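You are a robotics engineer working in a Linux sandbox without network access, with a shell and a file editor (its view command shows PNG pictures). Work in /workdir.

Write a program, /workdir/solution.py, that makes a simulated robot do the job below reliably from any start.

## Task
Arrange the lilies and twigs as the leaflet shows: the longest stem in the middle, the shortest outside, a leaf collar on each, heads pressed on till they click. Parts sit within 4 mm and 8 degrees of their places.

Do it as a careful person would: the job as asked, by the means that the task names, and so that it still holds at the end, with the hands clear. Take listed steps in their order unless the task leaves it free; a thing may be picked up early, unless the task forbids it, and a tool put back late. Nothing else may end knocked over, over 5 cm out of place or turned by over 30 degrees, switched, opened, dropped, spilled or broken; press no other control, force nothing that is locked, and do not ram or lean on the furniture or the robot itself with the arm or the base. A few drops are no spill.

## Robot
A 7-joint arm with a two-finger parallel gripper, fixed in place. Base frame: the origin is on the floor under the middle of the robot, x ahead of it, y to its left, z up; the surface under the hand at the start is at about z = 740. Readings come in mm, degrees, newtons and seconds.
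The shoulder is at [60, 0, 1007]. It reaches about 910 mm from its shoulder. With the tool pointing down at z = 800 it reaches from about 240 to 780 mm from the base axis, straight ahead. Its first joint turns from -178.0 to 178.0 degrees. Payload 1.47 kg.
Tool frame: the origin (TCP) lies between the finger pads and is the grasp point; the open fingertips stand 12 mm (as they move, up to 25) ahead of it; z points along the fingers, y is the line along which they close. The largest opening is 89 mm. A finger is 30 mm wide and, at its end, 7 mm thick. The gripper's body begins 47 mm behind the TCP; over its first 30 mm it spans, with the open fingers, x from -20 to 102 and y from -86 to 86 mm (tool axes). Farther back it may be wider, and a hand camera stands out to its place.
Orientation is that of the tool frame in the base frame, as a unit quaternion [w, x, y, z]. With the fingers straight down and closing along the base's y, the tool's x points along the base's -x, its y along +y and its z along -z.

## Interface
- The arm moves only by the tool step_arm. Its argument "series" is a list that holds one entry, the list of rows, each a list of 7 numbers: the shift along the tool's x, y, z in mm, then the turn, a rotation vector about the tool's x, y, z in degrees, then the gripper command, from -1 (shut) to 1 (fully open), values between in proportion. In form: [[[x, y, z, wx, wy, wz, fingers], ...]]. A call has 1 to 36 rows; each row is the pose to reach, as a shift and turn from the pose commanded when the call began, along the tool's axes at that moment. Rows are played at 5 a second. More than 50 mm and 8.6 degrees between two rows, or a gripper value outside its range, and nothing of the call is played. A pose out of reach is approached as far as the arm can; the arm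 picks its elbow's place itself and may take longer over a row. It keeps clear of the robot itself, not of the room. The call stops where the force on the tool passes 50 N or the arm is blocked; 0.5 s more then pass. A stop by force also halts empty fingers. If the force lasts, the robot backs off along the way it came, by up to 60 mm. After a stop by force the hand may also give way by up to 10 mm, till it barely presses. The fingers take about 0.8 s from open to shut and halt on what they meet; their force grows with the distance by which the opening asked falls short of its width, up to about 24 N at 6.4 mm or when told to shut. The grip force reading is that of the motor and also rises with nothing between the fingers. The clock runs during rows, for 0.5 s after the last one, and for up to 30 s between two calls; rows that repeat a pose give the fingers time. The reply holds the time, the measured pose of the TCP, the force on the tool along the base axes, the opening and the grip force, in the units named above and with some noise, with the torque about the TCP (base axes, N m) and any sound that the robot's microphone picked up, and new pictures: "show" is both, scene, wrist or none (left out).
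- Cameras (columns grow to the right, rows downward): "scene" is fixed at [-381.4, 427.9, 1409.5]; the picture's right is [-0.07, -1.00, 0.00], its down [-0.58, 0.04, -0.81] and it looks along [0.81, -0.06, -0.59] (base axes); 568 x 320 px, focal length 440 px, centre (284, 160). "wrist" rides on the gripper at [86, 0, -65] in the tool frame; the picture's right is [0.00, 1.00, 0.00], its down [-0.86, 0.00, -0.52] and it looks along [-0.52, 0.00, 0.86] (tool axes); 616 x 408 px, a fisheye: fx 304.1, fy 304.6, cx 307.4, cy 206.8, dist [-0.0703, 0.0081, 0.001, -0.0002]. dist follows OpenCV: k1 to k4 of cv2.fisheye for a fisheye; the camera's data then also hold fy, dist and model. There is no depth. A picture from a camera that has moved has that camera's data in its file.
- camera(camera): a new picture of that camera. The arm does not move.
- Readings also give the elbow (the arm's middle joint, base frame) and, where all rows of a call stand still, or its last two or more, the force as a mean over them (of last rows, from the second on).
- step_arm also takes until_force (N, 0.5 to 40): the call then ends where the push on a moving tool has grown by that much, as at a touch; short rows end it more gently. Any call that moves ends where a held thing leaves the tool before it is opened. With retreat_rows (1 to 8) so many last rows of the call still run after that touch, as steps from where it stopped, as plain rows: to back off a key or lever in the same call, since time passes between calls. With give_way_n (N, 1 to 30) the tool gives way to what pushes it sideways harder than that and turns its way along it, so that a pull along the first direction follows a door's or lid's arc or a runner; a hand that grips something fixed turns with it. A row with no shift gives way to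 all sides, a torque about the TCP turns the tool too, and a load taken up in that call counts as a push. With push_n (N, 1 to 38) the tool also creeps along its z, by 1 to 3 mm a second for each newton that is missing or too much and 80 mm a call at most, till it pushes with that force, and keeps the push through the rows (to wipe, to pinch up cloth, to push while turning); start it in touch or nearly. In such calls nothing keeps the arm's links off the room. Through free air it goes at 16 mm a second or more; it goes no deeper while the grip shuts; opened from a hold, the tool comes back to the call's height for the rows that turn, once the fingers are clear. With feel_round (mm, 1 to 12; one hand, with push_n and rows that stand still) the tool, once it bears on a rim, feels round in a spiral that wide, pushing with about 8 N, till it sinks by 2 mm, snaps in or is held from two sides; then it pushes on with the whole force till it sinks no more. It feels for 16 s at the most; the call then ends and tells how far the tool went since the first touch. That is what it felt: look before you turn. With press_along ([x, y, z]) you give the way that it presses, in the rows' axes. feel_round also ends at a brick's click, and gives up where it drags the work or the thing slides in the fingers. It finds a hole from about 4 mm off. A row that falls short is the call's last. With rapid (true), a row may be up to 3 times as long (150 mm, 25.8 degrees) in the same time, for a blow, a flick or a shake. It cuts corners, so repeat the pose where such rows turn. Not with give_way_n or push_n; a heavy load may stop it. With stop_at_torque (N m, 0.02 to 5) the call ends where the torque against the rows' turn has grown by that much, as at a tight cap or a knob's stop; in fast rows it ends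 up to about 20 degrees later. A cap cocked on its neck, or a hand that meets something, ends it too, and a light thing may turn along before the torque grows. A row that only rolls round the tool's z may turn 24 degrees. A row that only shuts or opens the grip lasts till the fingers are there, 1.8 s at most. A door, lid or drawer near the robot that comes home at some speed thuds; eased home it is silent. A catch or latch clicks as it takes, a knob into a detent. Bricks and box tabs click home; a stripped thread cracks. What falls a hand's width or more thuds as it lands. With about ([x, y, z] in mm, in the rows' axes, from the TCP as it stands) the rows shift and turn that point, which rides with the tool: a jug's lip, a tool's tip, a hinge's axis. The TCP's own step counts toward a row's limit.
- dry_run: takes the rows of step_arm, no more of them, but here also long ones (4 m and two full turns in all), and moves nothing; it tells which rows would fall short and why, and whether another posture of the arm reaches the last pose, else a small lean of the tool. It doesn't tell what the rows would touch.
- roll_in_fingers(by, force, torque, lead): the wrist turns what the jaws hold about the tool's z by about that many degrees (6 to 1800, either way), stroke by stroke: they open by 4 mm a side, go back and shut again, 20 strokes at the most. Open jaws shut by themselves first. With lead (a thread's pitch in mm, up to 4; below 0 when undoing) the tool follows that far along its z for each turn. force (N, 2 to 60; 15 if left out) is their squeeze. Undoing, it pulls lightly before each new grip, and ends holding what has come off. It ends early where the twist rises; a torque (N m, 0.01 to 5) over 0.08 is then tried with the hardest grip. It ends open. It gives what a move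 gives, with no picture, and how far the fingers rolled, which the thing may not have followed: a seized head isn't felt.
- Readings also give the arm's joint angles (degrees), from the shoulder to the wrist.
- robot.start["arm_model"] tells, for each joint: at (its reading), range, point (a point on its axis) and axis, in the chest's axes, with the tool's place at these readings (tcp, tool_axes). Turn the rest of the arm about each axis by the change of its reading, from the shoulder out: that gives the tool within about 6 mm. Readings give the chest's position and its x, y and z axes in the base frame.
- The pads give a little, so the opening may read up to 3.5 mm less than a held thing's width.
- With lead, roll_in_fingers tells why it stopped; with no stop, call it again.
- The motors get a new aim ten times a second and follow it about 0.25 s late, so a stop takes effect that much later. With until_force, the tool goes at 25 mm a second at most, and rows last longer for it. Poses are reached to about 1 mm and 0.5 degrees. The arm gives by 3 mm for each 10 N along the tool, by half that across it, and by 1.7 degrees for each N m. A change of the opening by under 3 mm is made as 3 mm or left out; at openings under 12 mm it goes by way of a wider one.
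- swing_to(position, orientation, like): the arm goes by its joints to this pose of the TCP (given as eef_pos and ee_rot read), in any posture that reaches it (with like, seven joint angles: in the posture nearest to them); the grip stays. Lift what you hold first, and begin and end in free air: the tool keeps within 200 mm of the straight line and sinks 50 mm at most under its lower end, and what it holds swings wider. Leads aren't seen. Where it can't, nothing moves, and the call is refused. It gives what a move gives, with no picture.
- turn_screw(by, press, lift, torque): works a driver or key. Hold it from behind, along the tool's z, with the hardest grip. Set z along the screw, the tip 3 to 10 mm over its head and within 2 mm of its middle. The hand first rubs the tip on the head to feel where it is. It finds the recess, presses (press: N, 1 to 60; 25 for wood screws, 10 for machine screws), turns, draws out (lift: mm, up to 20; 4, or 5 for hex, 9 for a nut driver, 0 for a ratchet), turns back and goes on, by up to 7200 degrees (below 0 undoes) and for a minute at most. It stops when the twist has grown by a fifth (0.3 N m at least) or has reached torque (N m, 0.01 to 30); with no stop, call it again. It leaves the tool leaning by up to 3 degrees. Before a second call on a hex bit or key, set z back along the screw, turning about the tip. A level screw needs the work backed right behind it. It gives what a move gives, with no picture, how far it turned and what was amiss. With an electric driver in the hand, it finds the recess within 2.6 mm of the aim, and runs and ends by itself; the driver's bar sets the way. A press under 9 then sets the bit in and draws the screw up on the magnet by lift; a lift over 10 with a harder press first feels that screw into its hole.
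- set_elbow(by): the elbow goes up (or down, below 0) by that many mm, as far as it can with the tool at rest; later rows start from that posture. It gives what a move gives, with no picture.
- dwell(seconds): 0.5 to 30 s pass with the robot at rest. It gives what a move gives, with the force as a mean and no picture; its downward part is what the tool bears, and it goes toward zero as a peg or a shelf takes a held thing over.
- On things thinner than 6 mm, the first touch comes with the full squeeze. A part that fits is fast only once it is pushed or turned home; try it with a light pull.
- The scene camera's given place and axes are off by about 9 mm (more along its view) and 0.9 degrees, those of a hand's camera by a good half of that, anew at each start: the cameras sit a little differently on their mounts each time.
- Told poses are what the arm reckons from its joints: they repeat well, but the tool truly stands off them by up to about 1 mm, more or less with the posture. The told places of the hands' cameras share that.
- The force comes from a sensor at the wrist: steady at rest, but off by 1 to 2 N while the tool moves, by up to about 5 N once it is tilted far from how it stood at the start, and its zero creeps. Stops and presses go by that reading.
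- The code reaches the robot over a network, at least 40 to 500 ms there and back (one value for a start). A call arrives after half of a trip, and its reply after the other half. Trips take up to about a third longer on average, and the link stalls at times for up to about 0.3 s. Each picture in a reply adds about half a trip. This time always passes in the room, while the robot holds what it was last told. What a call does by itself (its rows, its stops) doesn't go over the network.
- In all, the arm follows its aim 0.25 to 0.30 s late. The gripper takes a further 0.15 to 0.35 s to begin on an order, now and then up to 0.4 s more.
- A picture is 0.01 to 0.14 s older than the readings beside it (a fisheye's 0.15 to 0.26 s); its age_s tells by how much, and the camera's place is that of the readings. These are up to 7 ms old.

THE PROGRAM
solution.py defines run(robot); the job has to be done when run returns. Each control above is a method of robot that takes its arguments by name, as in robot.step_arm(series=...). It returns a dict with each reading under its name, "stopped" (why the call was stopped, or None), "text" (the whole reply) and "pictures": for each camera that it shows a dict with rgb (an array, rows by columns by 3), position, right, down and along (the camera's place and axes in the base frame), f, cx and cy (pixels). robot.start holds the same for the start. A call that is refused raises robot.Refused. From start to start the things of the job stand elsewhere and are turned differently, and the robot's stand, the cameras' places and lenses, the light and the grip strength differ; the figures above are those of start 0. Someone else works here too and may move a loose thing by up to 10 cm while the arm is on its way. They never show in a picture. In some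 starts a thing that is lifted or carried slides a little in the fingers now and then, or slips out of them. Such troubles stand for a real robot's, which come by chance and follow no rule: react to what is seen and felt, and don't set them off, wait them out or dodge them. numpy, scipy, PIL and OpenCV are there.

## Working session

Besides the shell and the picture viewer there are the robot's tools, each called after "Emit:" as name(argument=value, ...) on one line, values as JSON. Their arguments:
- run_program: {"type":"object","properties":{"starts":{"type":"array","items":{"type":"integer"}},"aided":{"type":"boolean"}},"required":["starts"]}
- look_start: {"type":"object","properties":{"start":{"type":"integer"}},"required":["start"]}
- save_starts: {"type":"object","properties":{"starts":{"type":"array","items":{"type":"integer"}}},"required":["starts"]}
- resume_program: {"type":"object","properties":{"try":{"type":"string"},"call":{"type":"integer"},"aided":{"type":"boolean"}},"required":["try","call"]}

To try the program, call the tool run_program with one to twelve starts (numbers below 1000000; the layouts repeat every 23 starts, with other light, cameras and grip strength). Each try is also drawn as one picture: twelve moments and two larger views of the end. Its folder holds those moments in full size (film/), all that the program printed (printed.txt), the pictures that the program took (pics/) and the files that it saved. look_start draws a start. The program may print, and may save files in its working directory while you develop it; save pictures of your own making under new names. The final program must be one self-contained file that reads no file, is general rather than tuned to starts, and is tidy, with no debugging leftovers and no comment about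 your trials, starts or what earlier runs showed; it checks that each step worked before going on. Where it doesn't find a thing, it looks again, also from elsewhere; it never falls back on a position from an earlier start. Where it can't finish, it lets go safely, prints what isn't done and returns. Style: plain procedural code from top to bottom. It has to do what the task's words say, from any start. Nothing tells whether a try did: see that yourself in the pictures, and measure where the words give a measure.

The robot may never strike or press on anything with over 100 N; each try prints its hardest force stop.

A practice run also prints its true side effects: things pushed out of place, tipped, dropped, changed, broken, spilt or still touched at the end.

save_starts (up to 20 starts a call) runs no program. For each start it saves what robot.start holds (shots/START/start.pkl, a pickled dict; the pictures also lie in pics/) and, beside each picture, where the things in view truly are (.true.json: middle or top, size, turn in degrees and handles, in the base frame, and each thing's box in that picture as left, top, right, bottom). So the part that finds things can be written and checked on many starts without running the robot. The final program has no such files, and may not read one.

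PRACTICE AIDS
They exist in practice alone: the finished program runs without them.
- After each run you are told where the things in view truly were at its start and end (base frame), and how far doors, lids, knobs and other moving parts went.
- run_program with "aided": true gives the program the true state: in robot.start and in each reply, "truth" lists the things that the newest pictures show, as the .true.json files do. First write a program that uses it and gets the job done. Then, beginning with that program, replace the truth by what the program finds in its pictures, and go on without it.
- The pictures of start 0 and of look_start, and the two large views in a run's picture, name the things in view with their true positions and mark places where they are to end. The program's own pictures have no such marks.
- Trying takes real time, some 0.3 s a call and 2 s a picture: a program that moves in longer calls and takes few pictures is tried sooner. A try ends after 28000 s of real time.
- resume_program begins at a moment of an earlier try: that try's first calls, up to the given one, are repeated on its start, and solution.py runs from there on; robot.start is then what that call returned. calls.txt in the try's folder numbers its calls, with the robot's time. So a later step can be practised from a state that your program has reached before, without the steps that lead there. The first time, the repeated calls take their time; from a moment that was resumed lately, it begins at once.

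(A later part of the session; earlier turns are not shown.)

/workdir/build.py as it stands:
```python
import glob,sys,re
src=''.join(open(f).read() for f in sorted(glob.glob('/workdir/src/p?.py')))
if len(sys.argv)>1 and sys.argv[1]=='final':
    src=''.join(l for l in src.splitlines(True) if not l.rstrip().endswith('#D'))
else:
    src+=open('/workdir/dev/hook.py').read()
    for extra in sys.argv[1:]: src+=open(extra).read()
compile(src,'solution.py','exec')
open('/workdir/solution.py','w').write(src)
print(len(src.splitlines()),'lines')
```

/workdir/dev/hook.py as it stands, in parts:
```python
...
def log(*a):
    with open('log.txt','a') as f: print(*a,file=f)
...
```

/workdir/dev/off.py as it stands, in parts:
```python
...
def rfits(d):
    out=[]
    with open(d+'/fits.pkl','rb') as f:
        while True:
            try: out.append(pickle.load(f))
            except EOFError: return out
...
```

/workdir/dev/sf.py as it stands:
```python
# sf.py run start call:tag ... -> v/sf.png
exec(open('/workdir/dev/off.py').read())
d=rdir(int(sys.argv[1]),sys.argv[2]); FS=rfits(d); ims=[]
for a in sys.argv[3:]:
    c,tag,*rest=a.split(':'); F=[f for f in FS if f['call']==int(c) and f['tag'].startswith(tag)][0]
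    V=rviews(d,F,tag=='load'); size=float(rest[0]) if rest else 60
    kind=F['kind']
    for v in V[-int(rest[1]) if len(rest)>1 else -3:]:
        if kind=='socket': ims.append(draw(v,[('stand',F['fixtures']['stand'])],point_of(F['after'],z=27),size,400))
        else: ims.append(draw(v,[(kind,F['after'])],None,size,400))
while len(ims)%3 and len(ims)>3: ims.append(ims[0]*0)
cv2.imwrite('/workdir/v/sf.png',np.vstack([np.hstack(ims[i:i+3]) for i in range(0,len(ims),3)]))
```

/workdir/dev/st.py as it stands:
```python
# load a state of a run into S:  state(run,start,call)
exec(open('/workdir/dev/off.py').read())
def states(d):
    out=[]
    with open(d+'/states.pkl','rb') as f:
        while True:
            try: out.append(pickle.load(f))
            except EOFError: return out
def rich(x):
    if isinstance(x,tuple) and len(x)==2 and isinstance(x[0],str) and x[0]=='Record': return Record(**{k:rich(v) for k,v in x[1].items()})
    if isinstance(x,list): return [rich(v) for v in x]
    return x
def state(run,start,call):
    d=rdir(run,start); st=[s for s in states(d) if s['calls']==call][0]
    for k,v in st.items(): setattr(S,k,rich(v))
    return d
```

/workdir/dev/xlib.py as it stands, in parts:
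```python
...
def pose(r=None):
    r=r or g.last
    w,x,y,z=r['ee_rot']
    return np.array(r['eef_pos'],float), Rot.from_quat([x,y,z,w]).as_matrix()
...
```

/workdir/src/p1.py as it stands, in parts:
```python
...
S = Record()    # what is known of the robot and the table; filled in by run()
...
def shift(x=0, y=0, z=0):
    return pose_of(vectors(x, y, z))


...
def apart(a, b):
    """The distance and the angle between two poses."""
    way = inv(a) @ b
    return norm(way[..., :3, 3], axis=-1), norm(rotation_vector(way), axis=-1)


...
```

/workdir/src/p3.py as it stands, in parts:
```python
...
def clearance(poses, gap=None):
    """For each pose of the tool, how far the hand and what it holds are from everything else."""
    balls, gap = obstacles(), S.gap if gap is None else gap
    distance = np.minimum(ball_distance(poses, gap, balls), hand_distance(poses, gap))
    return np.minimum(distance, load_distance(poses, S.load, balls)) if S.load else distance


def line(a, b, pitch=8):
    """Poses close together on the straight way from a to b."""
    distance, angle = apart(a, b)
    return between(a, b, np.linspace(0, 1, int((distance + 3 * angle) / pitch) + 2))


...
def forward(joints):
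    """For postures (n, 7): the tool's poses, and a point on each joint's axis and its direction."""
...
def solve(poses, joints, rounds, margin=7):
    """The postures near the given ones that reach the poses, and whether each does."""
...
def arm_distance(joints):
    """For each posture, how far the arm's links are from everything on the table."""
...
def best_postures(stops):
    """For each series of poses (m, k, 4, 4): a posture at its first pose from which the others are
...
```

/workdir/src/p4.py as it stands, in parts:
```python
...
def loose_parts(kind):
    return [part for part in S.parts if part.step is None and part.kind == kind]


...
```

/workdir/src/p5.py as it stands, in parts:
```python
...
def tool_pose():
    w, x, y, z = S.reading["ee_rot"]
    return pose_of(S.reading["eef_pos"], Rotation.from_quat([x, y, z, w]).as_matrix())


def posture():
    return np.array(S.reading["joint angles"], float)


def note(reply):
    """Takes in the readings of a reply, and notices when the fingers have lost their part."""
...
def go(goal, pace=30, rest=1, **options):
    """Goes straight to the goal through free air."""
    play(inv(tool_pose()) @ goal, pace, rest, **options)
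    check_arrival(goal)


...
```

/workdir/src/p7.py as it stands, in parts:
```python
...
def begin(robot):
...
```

```bash
cd /workdir; ./lg 21 25 13 13 | grep -v "^ found" | grep -E "fit|plan.*\(\(" | head -20; cat > /tmp/a.py <<'E'
exec(open('/workdir/dev/st.py').read())
state(21,25,627)
q=np.zeros((12,7)); q[:,3]=np.arange(10,130,10); T,P,A=forward(q)
print([(a,round(b)) for a,b in zip(q[:,3],norm(P[:,5]-P[:,1],axis=1))], norm(S.arm.points[3]-S.arm.points[1])+norm(S.arm.points[5]-S.arm.points[3]))
p=loose_parts('collar')[0]; print(p.pose); print(inv(S.fixtures['board'])@p.pose)
E
OMP_NUM_THREADS=1 python /tmp/a.py; python dev/sf.py 21 25 644:part:70:2 669:part:70:2 2>&1 | tail -3
```

```text
plan collar [618.1 -114.3 750. ] n 2 (([4, -75, -11, 1]), 14, '148+255', ([-17.3, 19.1, 2.7, 120. , 17. , 26.5, -4.5]))
 fit part collar #648 p198 d [1.2 0.3 0.7 -3.6 0.6 3. ] score 0.76 ERR [-0.1 -1.2 2.1] tilt 85/80 yaw -113/67.0
plan collar [617. -115.4 750.8] n 22 (([28.3, 45. , 6. , 2. ]), 83.5, '131+26', ([-64.5, 21.4, 46.8, 131.6, -135.1, 10.8, -47.1]))
 fit part collar #652 p200 d [-1.8 -2.9 2.1 -4.4 0.1 -2. ] score 0.86 ERR [-1.4 1.5 0.8] tilt 81/80 yaw -113/67.0
plan collar [618.1 -114.3 750.2] n 2 (([4, -75, -11, 1]), 14, '148+255', ([-17.7, 19.7, 2.7, 118.6, 17.4, 28.5, -4.9]))
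 fit part collar #673 p210 d [1.1 0.2 0.8 -3.1 0.6 3.3] score 0.75 ERR [-0.2 -1.1 2.2] tilt 85/80 yaw -113/67.0
plan collar [616.9 -115.3 750.9] n 20 (([28.3, 45. , 6. , 2. ]), 83.5, '128+26', ([-40.1, 16.9, 23.5, 127.7, -148. , 4.2, -27.1]))
 fit part collar #677 p212 d [-1.8 -3. 1.3 -3.6 0. -1.8] score 0.87 ERR [-0.8 1.3 0.5] tilt 81/80 yaw -113/67.0
plan collar [617.8 -114.1 751.4] n 16 (([28.3, 75. , 10. , 2. ]), 83.5, '117+53', ([-70.9, 31.9, 57.9, 122.3, -37.8, 30.5, -145.4]))
 fit part collar #687 p216 d [0.4 -2.6 1.5 -5.9 -1.6 0.6] score 0.85 ERR [-0.5 0.9 1.6] tilt 82/80 yaw -114/67.0
plan collar [616.5 -113.4 750.1] n 18 (([28.3, 45. , 6. , 2. ]), 83.5, '128+26', ([-35.7, 16.9, 17.5, 126.9, -135. , 0.7, -38.7]))
 fit part collar #690 p217 d [-0.2 -0.4 -0.4 -0.2 1. -1.1] score 0.83 ERR [-0.2 0.7 1.1] tilt 82/80 yaw -113/67.0
plan collar [616.8 -113.5 749.6] n 2 (([28.3, 75. , 10. , 2. ]), 83.5, '135+51', ([-73.5, 42. , 64.6, 114.3, -42.6, 44.2, -143.5]))
 fit part collar #693 p218 d [0.1 0.4 0.3 0.1 -0.9 1. ] score 0.85 ERR [-0.5 0.8 1.6] tilt 82/80 yaw -114/67.0
plan collar [616.5 -113.5 750.1] n 14 (([28.3, 45. , 6. , 2. ]), 83.5, '129+26', ([-36. , 17. , 17.7, 126.7, -135.6, 0.5, -38.2]))
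 fit part collar #696 p219 d [-0. -0.5 -0.5 0.2 0.7 -0.8] score 0.83 ERR [-0.1 0.6 0.9] tilt 82/80 yaw -114/67.0
[(np.float64(10.0), 645), (np.float64(20.0), 649), (np.float64(30.0), 648), (np.float64(40.0), 642), (np.float64(50.0), 631), (np.float64(60.0), 615), (np.float64(70.0), 595), (np.float64(80.0), 571), (np.float64(90.0), 542), (np.float64(100.0), 509), (np.float64(110.0), 472), (np.float64(120.0), 431)] 648.8087873014614
[[  -0.34   -0.07   -0.94  628.91]
 [  -0.91   -0.21    0.35 -117.17]
 [  -0.22    0.97    0.01  748.92]
 [   0.      0.      0.      1.  ]]
[[ -0.44  -0.11   0.89 -84.38]
 [  0.87   0.2    0.46 157.23]
 [ -0.22   0.97   0.01   8.92]
 [  0.     0.     0.     1.  ]]
    c,tag,*rest=a.split(':'); F=[f for f in FS if f['call']==int(c) and f['tag'].startswith(tag)][0]
                                ~~~~~~~~~~~~~~~~~~~~~~~~~~~~~~~~~~~~~~~~~~~~~~~~~~~~~~~~~~~~~~~~~^^^
IndexError: list index out of range
```

```bash
cd /workdir; python dev/sf.py 21 25 652:part:70:3 696:part:70:3 2>&1 | tail -3
```

```text
(no output)
```

View /workdir/v/sf.png

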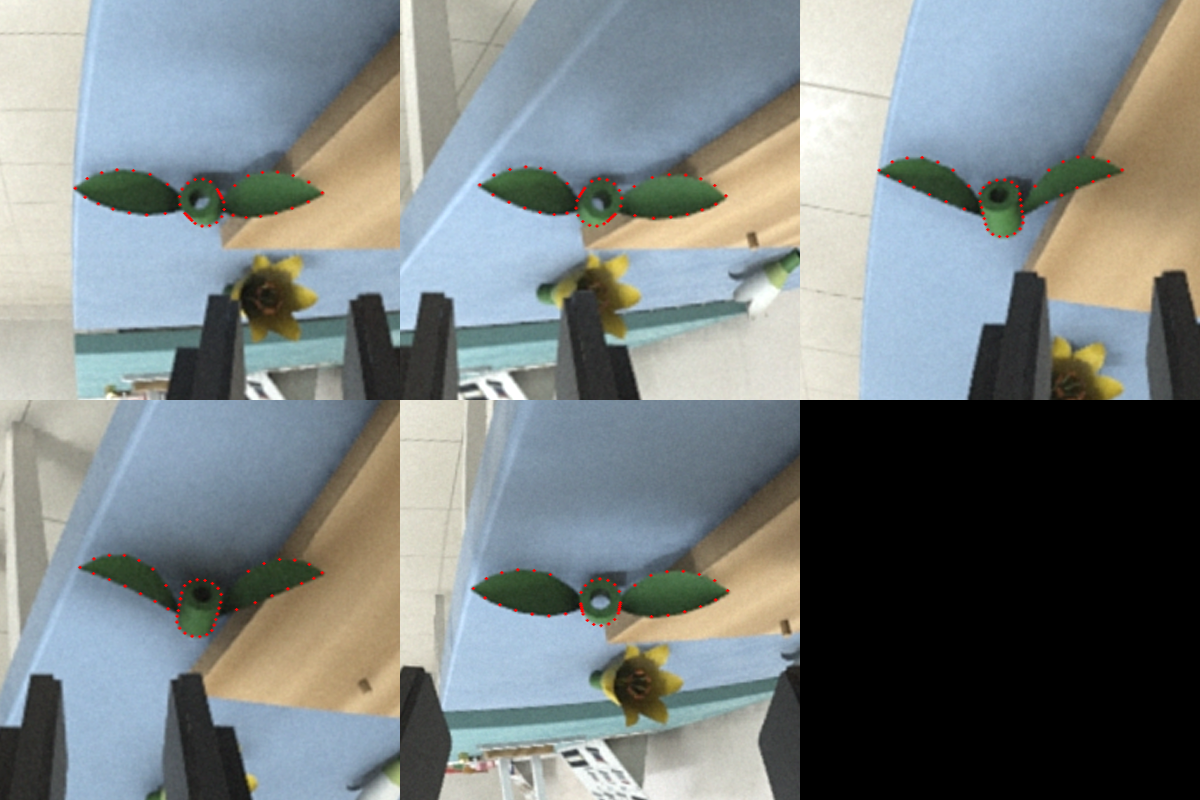

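```bash
cd /workdir; cat > dev/x2.py <<'E'

def run(robot):
    begin(robot)
    S.outline=np.array([[0,-900],[900,-900],[900,900],[0,900.]])
    go(shift(z=150)@tool_pose())
    for q in ([146,10,-101,110,30,66,120],[175,30,-139,110,27,82,120],[104,-68,-104,100,-10,106,-100],[80,-5,-70,100,0,75,0],[50,18,-51,100,-142,-61,-142],[-60,20,80,90,-20,75,30],[60,-30,-38,115,4,83,-17]):
        q=np.array(q,float); T=forward(q[None])[0][0]; x,y,z,w=Rotation.from_matrix(T[:3,:3]).as_quat().tolist()
        log('want',q,T[:3,3])
        if T[2,3]<1020: continue
        try: note(robot.swing_to(position=T[:3,3].tolist(),orientation=[w,x,y,z],like=q.tolist()))
        except robot.Refused as e: log('refused',e); continue
        a=tool_pose(); b,c=best_postures(a[None,None])
        log(' at',posture(),S.reading['elbow'],'model',forward(posture()[None])[1][0,3],'best',b[0],forward(b)[1][0,3])
        for by in (30,200):
            t=S.reading['t']
            try: note(robot.set_elbow(by=by))
            except robot.Refused as e: log('refused',e); continue
            log('  after',by,posture(),S.reading['elbow'],apart(a,tool_pose()),S.reading['t']-t,S.reading['stopped'],S.reading['text'][:0])
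    log(S.reading['text'])
E
python build.py dev/x2.py
```

```text
2220 lines
```

Emit:
run_program(starts=[19], aided=true)

```text
start 19: the program ran to its end; ended at 30 s after 16 calls; force stops 0; side effects: none; picture: runs/022_start19/film.png
truly, at the start (base frame, mm): wooden flower stand middle [575.0, -14.0, 773.0], turned -91.0 degrees; short green stem middle [405.0, 349.0, 796.0], turned -88.0 degrees; green leaf collar middle [430.0, -17.0, 755.0], turned -78.0 degrees; medium green stem middle [465.0, 351.0, 808.0], turned -88.0 degrees; green leaf collar middle [675.0, -31.0, 755.0], turned 73.0 degrees; long green stem middle [467.0, 291.0, 821.0], turned -88.0 degrees; green leaf collar middle [663.0, -464.0, 755.0], turned -34.0 degrees; medium green stem middle [410.0, 229.0, 808.0], turned -88.0 degrees; green leaf collar middle [513.0, -506.0, 755.0], turned -177.0 degrees; short green stem middle [407.0, 289.0, 796.0], turned -88.0 degrees; green leaf collar middle [342.0, -243.0, 755.0], turned 125.0 degrees; brown willow twig middle [542.0, 337.0, 852.0], turned -88.0 degrees; brown willow twig middle [545.0, 247.0, 852.0], turned -88.0 degrees; brown willow twig middle [621.0, 340.0, 852.0], turned -88.0 degrees; brown willow twig middle [625.0, 250.0, 852.0], turned -88.0 degrees; white lily head middle [391.0, -76.0, 755.0], turned 170.0 degrees
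truly, at the end (base frame, mm): wooden flower stand middle [575.0, -14.0, 773.0], turned -91.0 degrees; short green stem middle [405.0, 349.0, 796.0], turned -88.0 degrees; green leaf collar middle [430.0, -17.0, 755.0], turned -78.0 degrees; medium green stem middle [465.0, 351.0, 808.0], turned -88.0 degrees; green leaf collar middle [675.0, -31.0, 755.0], turned 73.0 degrees; long green stem middle [467.0, 291.0, 821.0], turned -88.0 degrees; green leaf collar middle [663.0, -464.0, 755.0], turned -34.0 degrees; medium green stem middle [410.0, 229.0, 808.0], turned -88.0 degrees; green leaf collar middle [513.0, -506.0, 755.0], turned -177.0 degrees; short green stem middle [407.0, 289.0, 796.0], turned -88.0 degrees; green leaf collar middle [342.0, -243.0, 755.0], turned 125.0 degrees; brown willow twig middle [542.0, 337.0, 852.0], turned -88.0 degrees; brown willow twig middle [545.0, 247.0, 852.0], turned -88.0 degrees; brown willow twig middle [621.0, 340.0, 852.0], turned -88.0 degrees; brown willow twig middle [625.0, 250.0, 852.0], turned -88.0 degrees; white lily head middle [391.0, -76.0, 755.0], turned 170.0 degrees
```

```bash
cd /workdir; cut -c1-220 runs/022_start19/log.txt
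```

```text
want [ 146.   10. -101.  110.   30.   66.  120.] [ 342.1  427.5 1039. ]
 at [142.3  13.5 -99.3 109.7  34.   67.9 117.3] [43.9, 77.9, 1294.0] model [  44.1   77.9 1293.9] best [ 51.3  -1.6  -1.4 110.9  19.1  62.  127.6] [  88.6   33.7 1301.5]
  after 30 [ 150.6    7.2 -104.2  110.2   27.1   64.9  121.9] [64.2, 56.1, 1299.0] (np.float64(0.860232526704241), np.float64(0.08522352189136659)) 1.1000000000000014 None 
  after 200 [ 150.5    7.3 -104.2  110.2   27.2   64.9  121.9] [64.2, 56.1, 1299.0] (np.float64(0.9219544457293541), np.float64(0.08522352189136659)) 0.8999999999999986 None 
want [ 175.   30. -139.  110.   27.   82.  120.] [ 305.6  343.8 1148.9]
 at [ 167.7   33.5 -135.4  109.5   31.4   84.3  116.6] [-60.0, 64.0, 1271.9] model [ -59.7   63.9 1272. ] best [ 52.7 -20.3  -0.1 111.4   3.4  75.5 139.6] [  28.2  -41.9 1300.1]
  after 30 [ 173.9   30.4 -138.3  109.9   27.5   82.3  119.7] [-49.8, 47.0, 1280.0] (np.float64(0.3741657386773544), np.float64(0.1618112637640143)) 1.0999999999999996 None 
  after 200 [ 173.8   30.4 -138.3  109.9   27.5   82.3  119.7] [-50.0, 47.0, 1279.0] (np.float64(0.28284271247459514), np.float64(0.1618112637640143)) 1.0 None 
want [ 104.  -68. -104.  100.  -10.  106. -100.] [417.3 -17.6 907.1]
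want [ 80.  -5. -70. 100.   0.  75.   0.] [ 551.8   80.2 1092.4]
 at [ 77.8  -4.1 -68.5  99.6   1.2  75.3  -1. ] [107.1, -12.1, 1301.0] model [ 107.4  -12.  1300.7] best [ 7.2 -1.4 -0.3 99.6  5.3 75.5 -4.1] [ 105.     5.4 1301.3]
  after 30 [ 77.8  -4.3 -68.3  99.8   0.9  75.2  -0.7] [107.0, -13.1, 1301.0] (np.float64(1.31148770486042), np.float64(7.39381295572575e-16)) 1.0 None 
  after 200 [ 77.8  -4.3 -68.3  99.8   0.9  75.2  -0.7] [107.0, -13.1, 1301.0] (np.float64(1.31148770486042), np.float64(7.39381295572575e-16)) 0.8999999999999986 None 
want [  50.   18.  -51.  100. -142.  -61. -142.] [492.3 158.4 987.2]
want [-60.  20.  80.  90. -20.  75.  30.] [ 609.    71.5 1105.3]
 at [-58.4  17.9  76.7  90.  -17.3  74.5  28.4] [157.1, -60.0, 1282.1] model [ 156.7  -59.7 1282.2] best [ 6.4  5.8 -0.1 90.5  2.7 72.5 15.2] [ 141.6    9.1 1293.2]
  after 30 [-52.7  13.   67.2  90.3 -11.1  73.3  24.4] [149.9, -39.0, 1287.9] (np.float64(0.10000000000002178), np.float64(2.2294167941283265e-15)) 1.1000000000000014 None 
  after 200 [-52.8  13.   67.3  90.3 -11.1  73.3  24.4] [149.9, -39.0, 1287.9] (np.float64(0.09999999999992513), np.float64(2.2294167941283265e-15)) 1.0 None 
want [ 60. -30. -38. 115.   4.  83. -17.] [ 405.7  142.1 1132.6]
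 at [ 60.6 -30.3 -38.3 115.    3.5  82.9 -16.6] [33.2, -113.9, 1280.9] model [  33.3 -113.7 1280.9] best [ 14.5 -21.5  -5.2 114.1  20.9  87.2 -33. ] [   4.2  -19.3 1298.8]
  after 30 [ 31.1 -23.  -17.8 114.5  15.8  85.3 -28. ] [10.0, -49.0, 1295.9] (np.float64(0.7348469228348696), np.float64(0.18697130175620322)) 1.3999999999999986 None 
  after 200 [ 31.2 -23.  -17.9 114.5  15.7  85.3 -28. ] [10.0, -49.0, 1295.9] (np.float64(0.6403124237433021), np.float64(0.1497540262091408)) 1.0 None 
t: 30.2
eef_pos: [405.7, 142.3, 1132.7]
ee_rot: [-0.192, 0.917, 0.347, 0.041]
force: [-0.3, 0.2, 0.1]
torque: [-0.03, -0.05, -0.02]
finger_gap: 88.9
grasp_force: 0.0
joint angles: [31.2, -23.0, -17.9, 114.5, 15.7, 85.3, -28.0]
elbow: [10.0, -49.0, 1295.9]
out of reach, approached as far as the arm can: row 1
chest position: [-0.0, 0.0, 1007.1]
chest axes: [[1.0, 0.0, 0.0], [0.0, 1.0, 0.0], [0.0, 0.0, 1.0]]
```

```bash
cd /workdir; cat > dev/jp.py <<'E'
import sys,re,numpy as np,cv2
ims=[]
for d in sys.argv[1:]:
    Q=np.array([re.findall(r'\[([^\]]*)\]',l)[2].split() for l in open('runs/'+d+'/replies.txt')],float)
    im=np.full((240,1200,3),255,np.uint8)
    for y in (-175,-90,0,90,175): cv2.line(im,(0,int(120-y*.62)),(1200,int(120-y*.62)),(220,220,220))
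    k=1200/max(800,len(Q))
    for j,c in ((0,(0,0,0)),(1,(0,160,0)),(2,(0,0,255)),(3,(200,200,0)),(6,(255,120,120))):
        cv2.polylines(im,[np.c_[np.arange(len(Q))*k,120-Q[:,j]*.62].astype(np.int32)],False,c,1)
    for x in range(0,len(Q),100): cv2.putText(im,str(x),(int(x*k),235),0,.4,(0,0,0))
    cv2.putText(im,d,(5,12),0,.4,(0,0,0)); ims.append(im)
cv2.imwrite('v/jp.png',np.vstack(ims))
E
python dev/jp.py 019_start0 019_start1 021_start23 021_start25; sed -n '335,362p' runs/021_start23/replies.txt | sed 's/  */ /g' | awk '{print $1,$3,$4,$5,$11,$12,$13,$14,$15,$16,$17,$18}'
```

```text
334 [467.0, 180.3, 850.4] [ 28. 14. -6. 118. 6. 61. 133.]
335 [482.2, 181.4, 913.1] [ 28. 11. -6. 111. 5. 71. 133.]
336 [453.3, 195.0, 919.7] [ 29. 7. -5. 115. 5. 71. 136.]
337 [511.0, 167.5, 906.7] [ 26. 16. -7. 106. 5. 72. 130.]
338 [510.6, 167.8, 1126.6] [ 24. 15. -7. 70. 5. 108. 132.]
339 [573.4, 300.4, 984.3] [22. 40. 7. 57. 6. 97. 39.] None
340 [568.0, 415.6, 836.7] [ 27. 61. 22. 47. -9. 85. -42.]
341 [586.2, 413.2, 831.5] [ 29. 70. 21. 31. -9. 92. -44.]
342 [536.9, 418.6, 844.9] [ 25. 52. 23. 61. -8. 79. -40.]
343 [547.9, 423.5, 837.5] [ 38. 57. 14. 51. -21. 86. -33.]
344 [547.9, 423.4, 837.5] [ 38. 57. 14. 51. -21. 86. -33.]
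345 [547.1, 415.2, 811.0] [ 37. 57. 14. 56. -22. 82. -32.]
346 [546.7, 413.7, 804.9] [ 36. 56. 14. 59. -21. 79. -32.]
347 [545.8, 404.8, 769.9] [ 35. 57. 14. 63. -22. 75. -31.]
348 [545.8, 404.9, 770.1] [ 35. 57. 14. 63. -22. 75. -31.]
349 [546.3, 404.9, 825.3] [ 35. 53. 14. 61. -21. 80. -32.]
350 [463.1, 438.5, 1033.3] [ 59. 32. -5. 64. -19. 92. 77.]
351 [358.4, 394.9, 1243.4] [109. 5. -58. 70. 0. 95. 175.] None
352 [359.2, 395.9, 1024.3] [ 148. 28. -106. 115. 28. 63. 157.]
353 [367.0, 401.9, 974.7] [142. 27. -96. 119. 29. 55. 157.] None
354 [341.6, 420.1, 972.3] [145. 27. -96. 119. 28. 55. 161.] None
355 [393.6, 383.6, 977.7] [139. 24. -96. 119. 27. 54. 154.] None
356 [365.6, 402.9, 975.5] [145. 27. -98. 121. 28. 52. 158.] None
357 [349.3, 411.3, 942.6] [144. 26. -94. 124. 29. 47. 161.] None
358 [382.9, 388.9, 947.4] [140. 24. -94. 124. 27. 47. 156.] None
359 [366.9, 398.6, 937.4] [142. 25. -93. 125. 29. 45. 158.] None
360 [370.5, 393.7, 879.5] [131. 26. -80. 129. 34. 36. 155.] None
361 [370.1, 393.4, 877.6] [130. 26. -79. 130. 34. 36. 154.] None
```

View /workdir/v/jp.png

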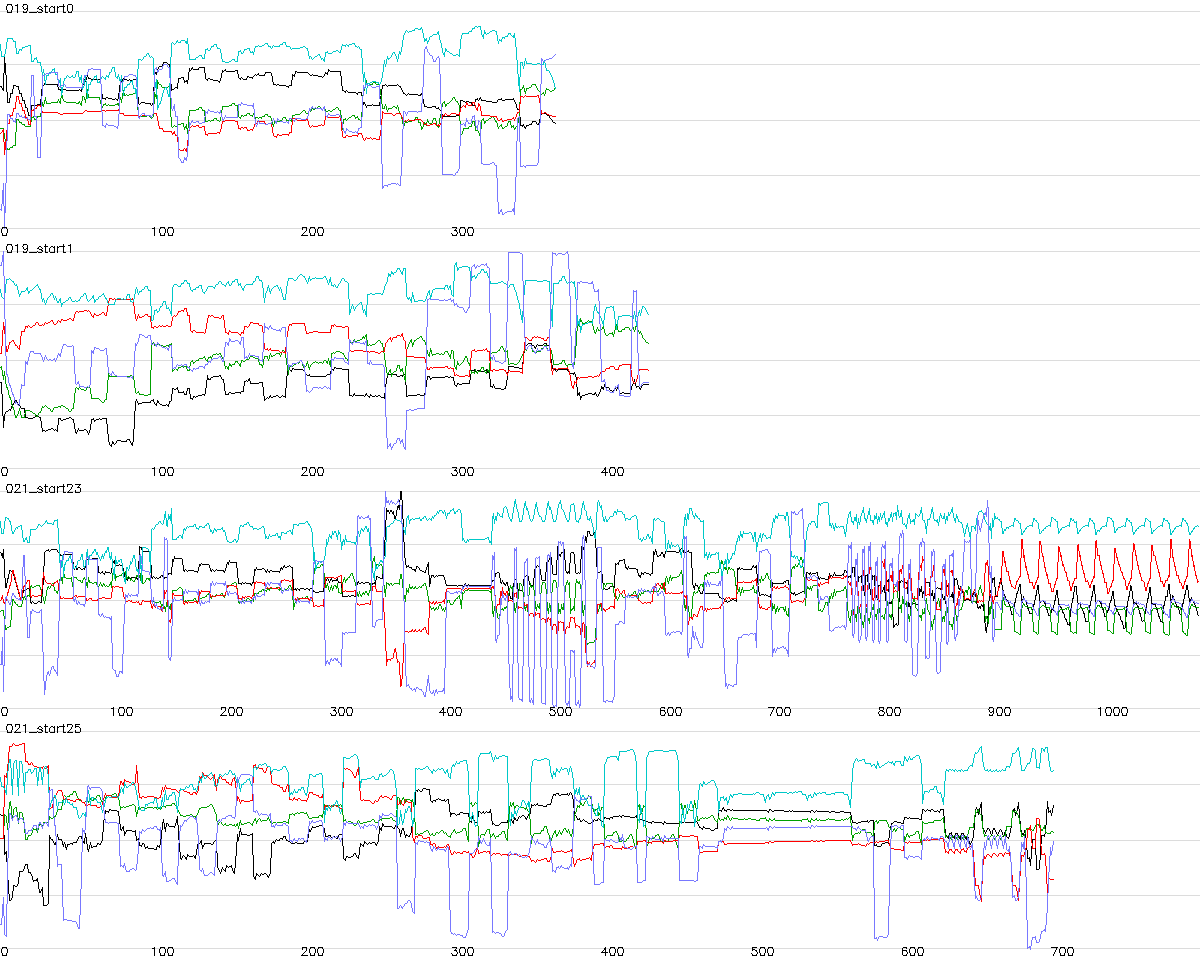

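```bash
cd /workdir; cat >> dev/st.py <<'E'
import re
def at_call(d,call):
    """sets the reading to that of a call that has a fit"""
    F=[f for f in rfits(d) if f['call']>=call][0]
    l=[l for l in open(d+'/replies.txt') if l.startswith('%d '%F['call'])][0]; q=np.array(re.findall(r'\[([^\]]*)\]',l)[2].split(),float)
    x,y,z,w=Rotation.from_matrix(F['tool'][:3,:3]).as_quat(); S.reading={'ee_rot':[w,x,y,z],'eef_pos':F['tool'][:3,3],'joint angles':q,'stopped':None,'t':0}
    return F
E
cat > /tmp/a.py <<'E'
exec(open('/workdir/dev/st.py').read())
d=state(21,23,405); F=at_call(d,410); pose=tool_pose(); print(F['call'],clearance(pose[None]),arm_distance(posture()[None]),posture())
for t in (shift(0,32,0),shift(0,-32,0),shift(0,0,-60),shift(32,0,-30),shift(-32,0,-30)):
    w=line(pose,pose@t); q,r=solve(w[-1:],posture(),8,0); print(clearance(w).min(),r,q,arm_distance(q))
q,r=solve(pose[None],posture(),8,0); print(q,r)
E
OMP_NUM_THREADS=1 python /tmp/a.py; ./lg 21 23 13 13 | head -12
```

```text
410 [6.29] [56.08] [ 23.  -0.  18. 139.   4.  56.  12.]
-4.5 [ True] [[ 20.42  -1.69  15.43 140.5    3.38  56.41   8.34]] [73.39]
-7.0 [ True] [[ 24.93   1.37  19.92 137.26   5.12  56.25  16.3 ]] [51.72]
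6.2935791015625 [ True] [[ 22.2   -3.93  17.33 131.97   4.86  66.94  11.65]] [99.39]
6.2935791015625 [ True] [[ 22.1    3.96  17.1  130.1    2.43  61.2   12.68]] [58.74]
6.024689674377441 [ True] [[ 22.95  -9.2   18.04 141.03   7.2   62.96  11.07]] [100.02]
[[ 22.72  -0.39  17.72 139.12   4.44  56.33  12.27]] [ True]
=== step 13 [('collar', 2, 80)] call 405 t 1059 real 743
plan collar [279.8 214.9 752.6] n 53 (([12, -15, -17, 2]), 14.2, '48+34', ([41.1, -0.4, -0.5, 139.2, 3.9, 56.3, 12.9]))
 fit part collar #410 p145 d [6.3 -0.2 5.5 1.1 -0.8 0.2] score 0.83 ERR [5.5 2.2 6.3] tilt 1/0 yaw 25/-155.0
plan collar [285.5 217.2 758. ] n 53 (([12, -15, 17, 0]), 14.2, '64+18', ([42.5, -7. , -1.3, 145.2, 4.8, 55.7, 12.5]))
 fit part collar #413 p146 d [-1.4 -0.4 -0.9 -0.8 0.5 0.1] score 0.79 ERR [4.5 1.5 5.5] tilt 1/0 yaw 26/-155.0
plan collar [284.5 216.5 757.2] n 53 (([12, -15, -11, 0]), 14.2, '51+25', ([41.3, -0.9, -0.8, 139.8, 4. , 55.8, 12.4]))
 fit part collar #416 p147 d [-0.2 0.3 -0.4 0.7 -0.1 -0.1] score 0.81 ERR [4.2 1.5 5. ] tilt 0/0 yaw 25/-155.0
plan collar [284.2 216.5 756.7] n 52 (([12, -15, -11, 0]), 14.2, '52+24', ([41.1, -1.2, -1. , 140.2, 4.6, 55.4, 11.5]))
gap 14.4 14.2 [0.8 -0.3 -0.4 -0.3 0.2 0.3]
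 fit load collar #424 p149 d [-0.4 -0.9 -0.7 -0.4 -2.8 1.8] score 0.78 0.80 ERR [4.4 0.8 4.3] tilt 3/1 yaw 22/-159.0
 fit stand stand #424 p149 d [-0. 0.4 0. 0. 0. -0.1] score 0.17 0.17 
 fit rod2 long #424 p149 d [-0.6 -0.4 -0. -0.4 0.4 -0. ] score 0.75 1.00 ERR [-0.9 0. -0. ] tilt 0/0 yaw -45/-84.0
```

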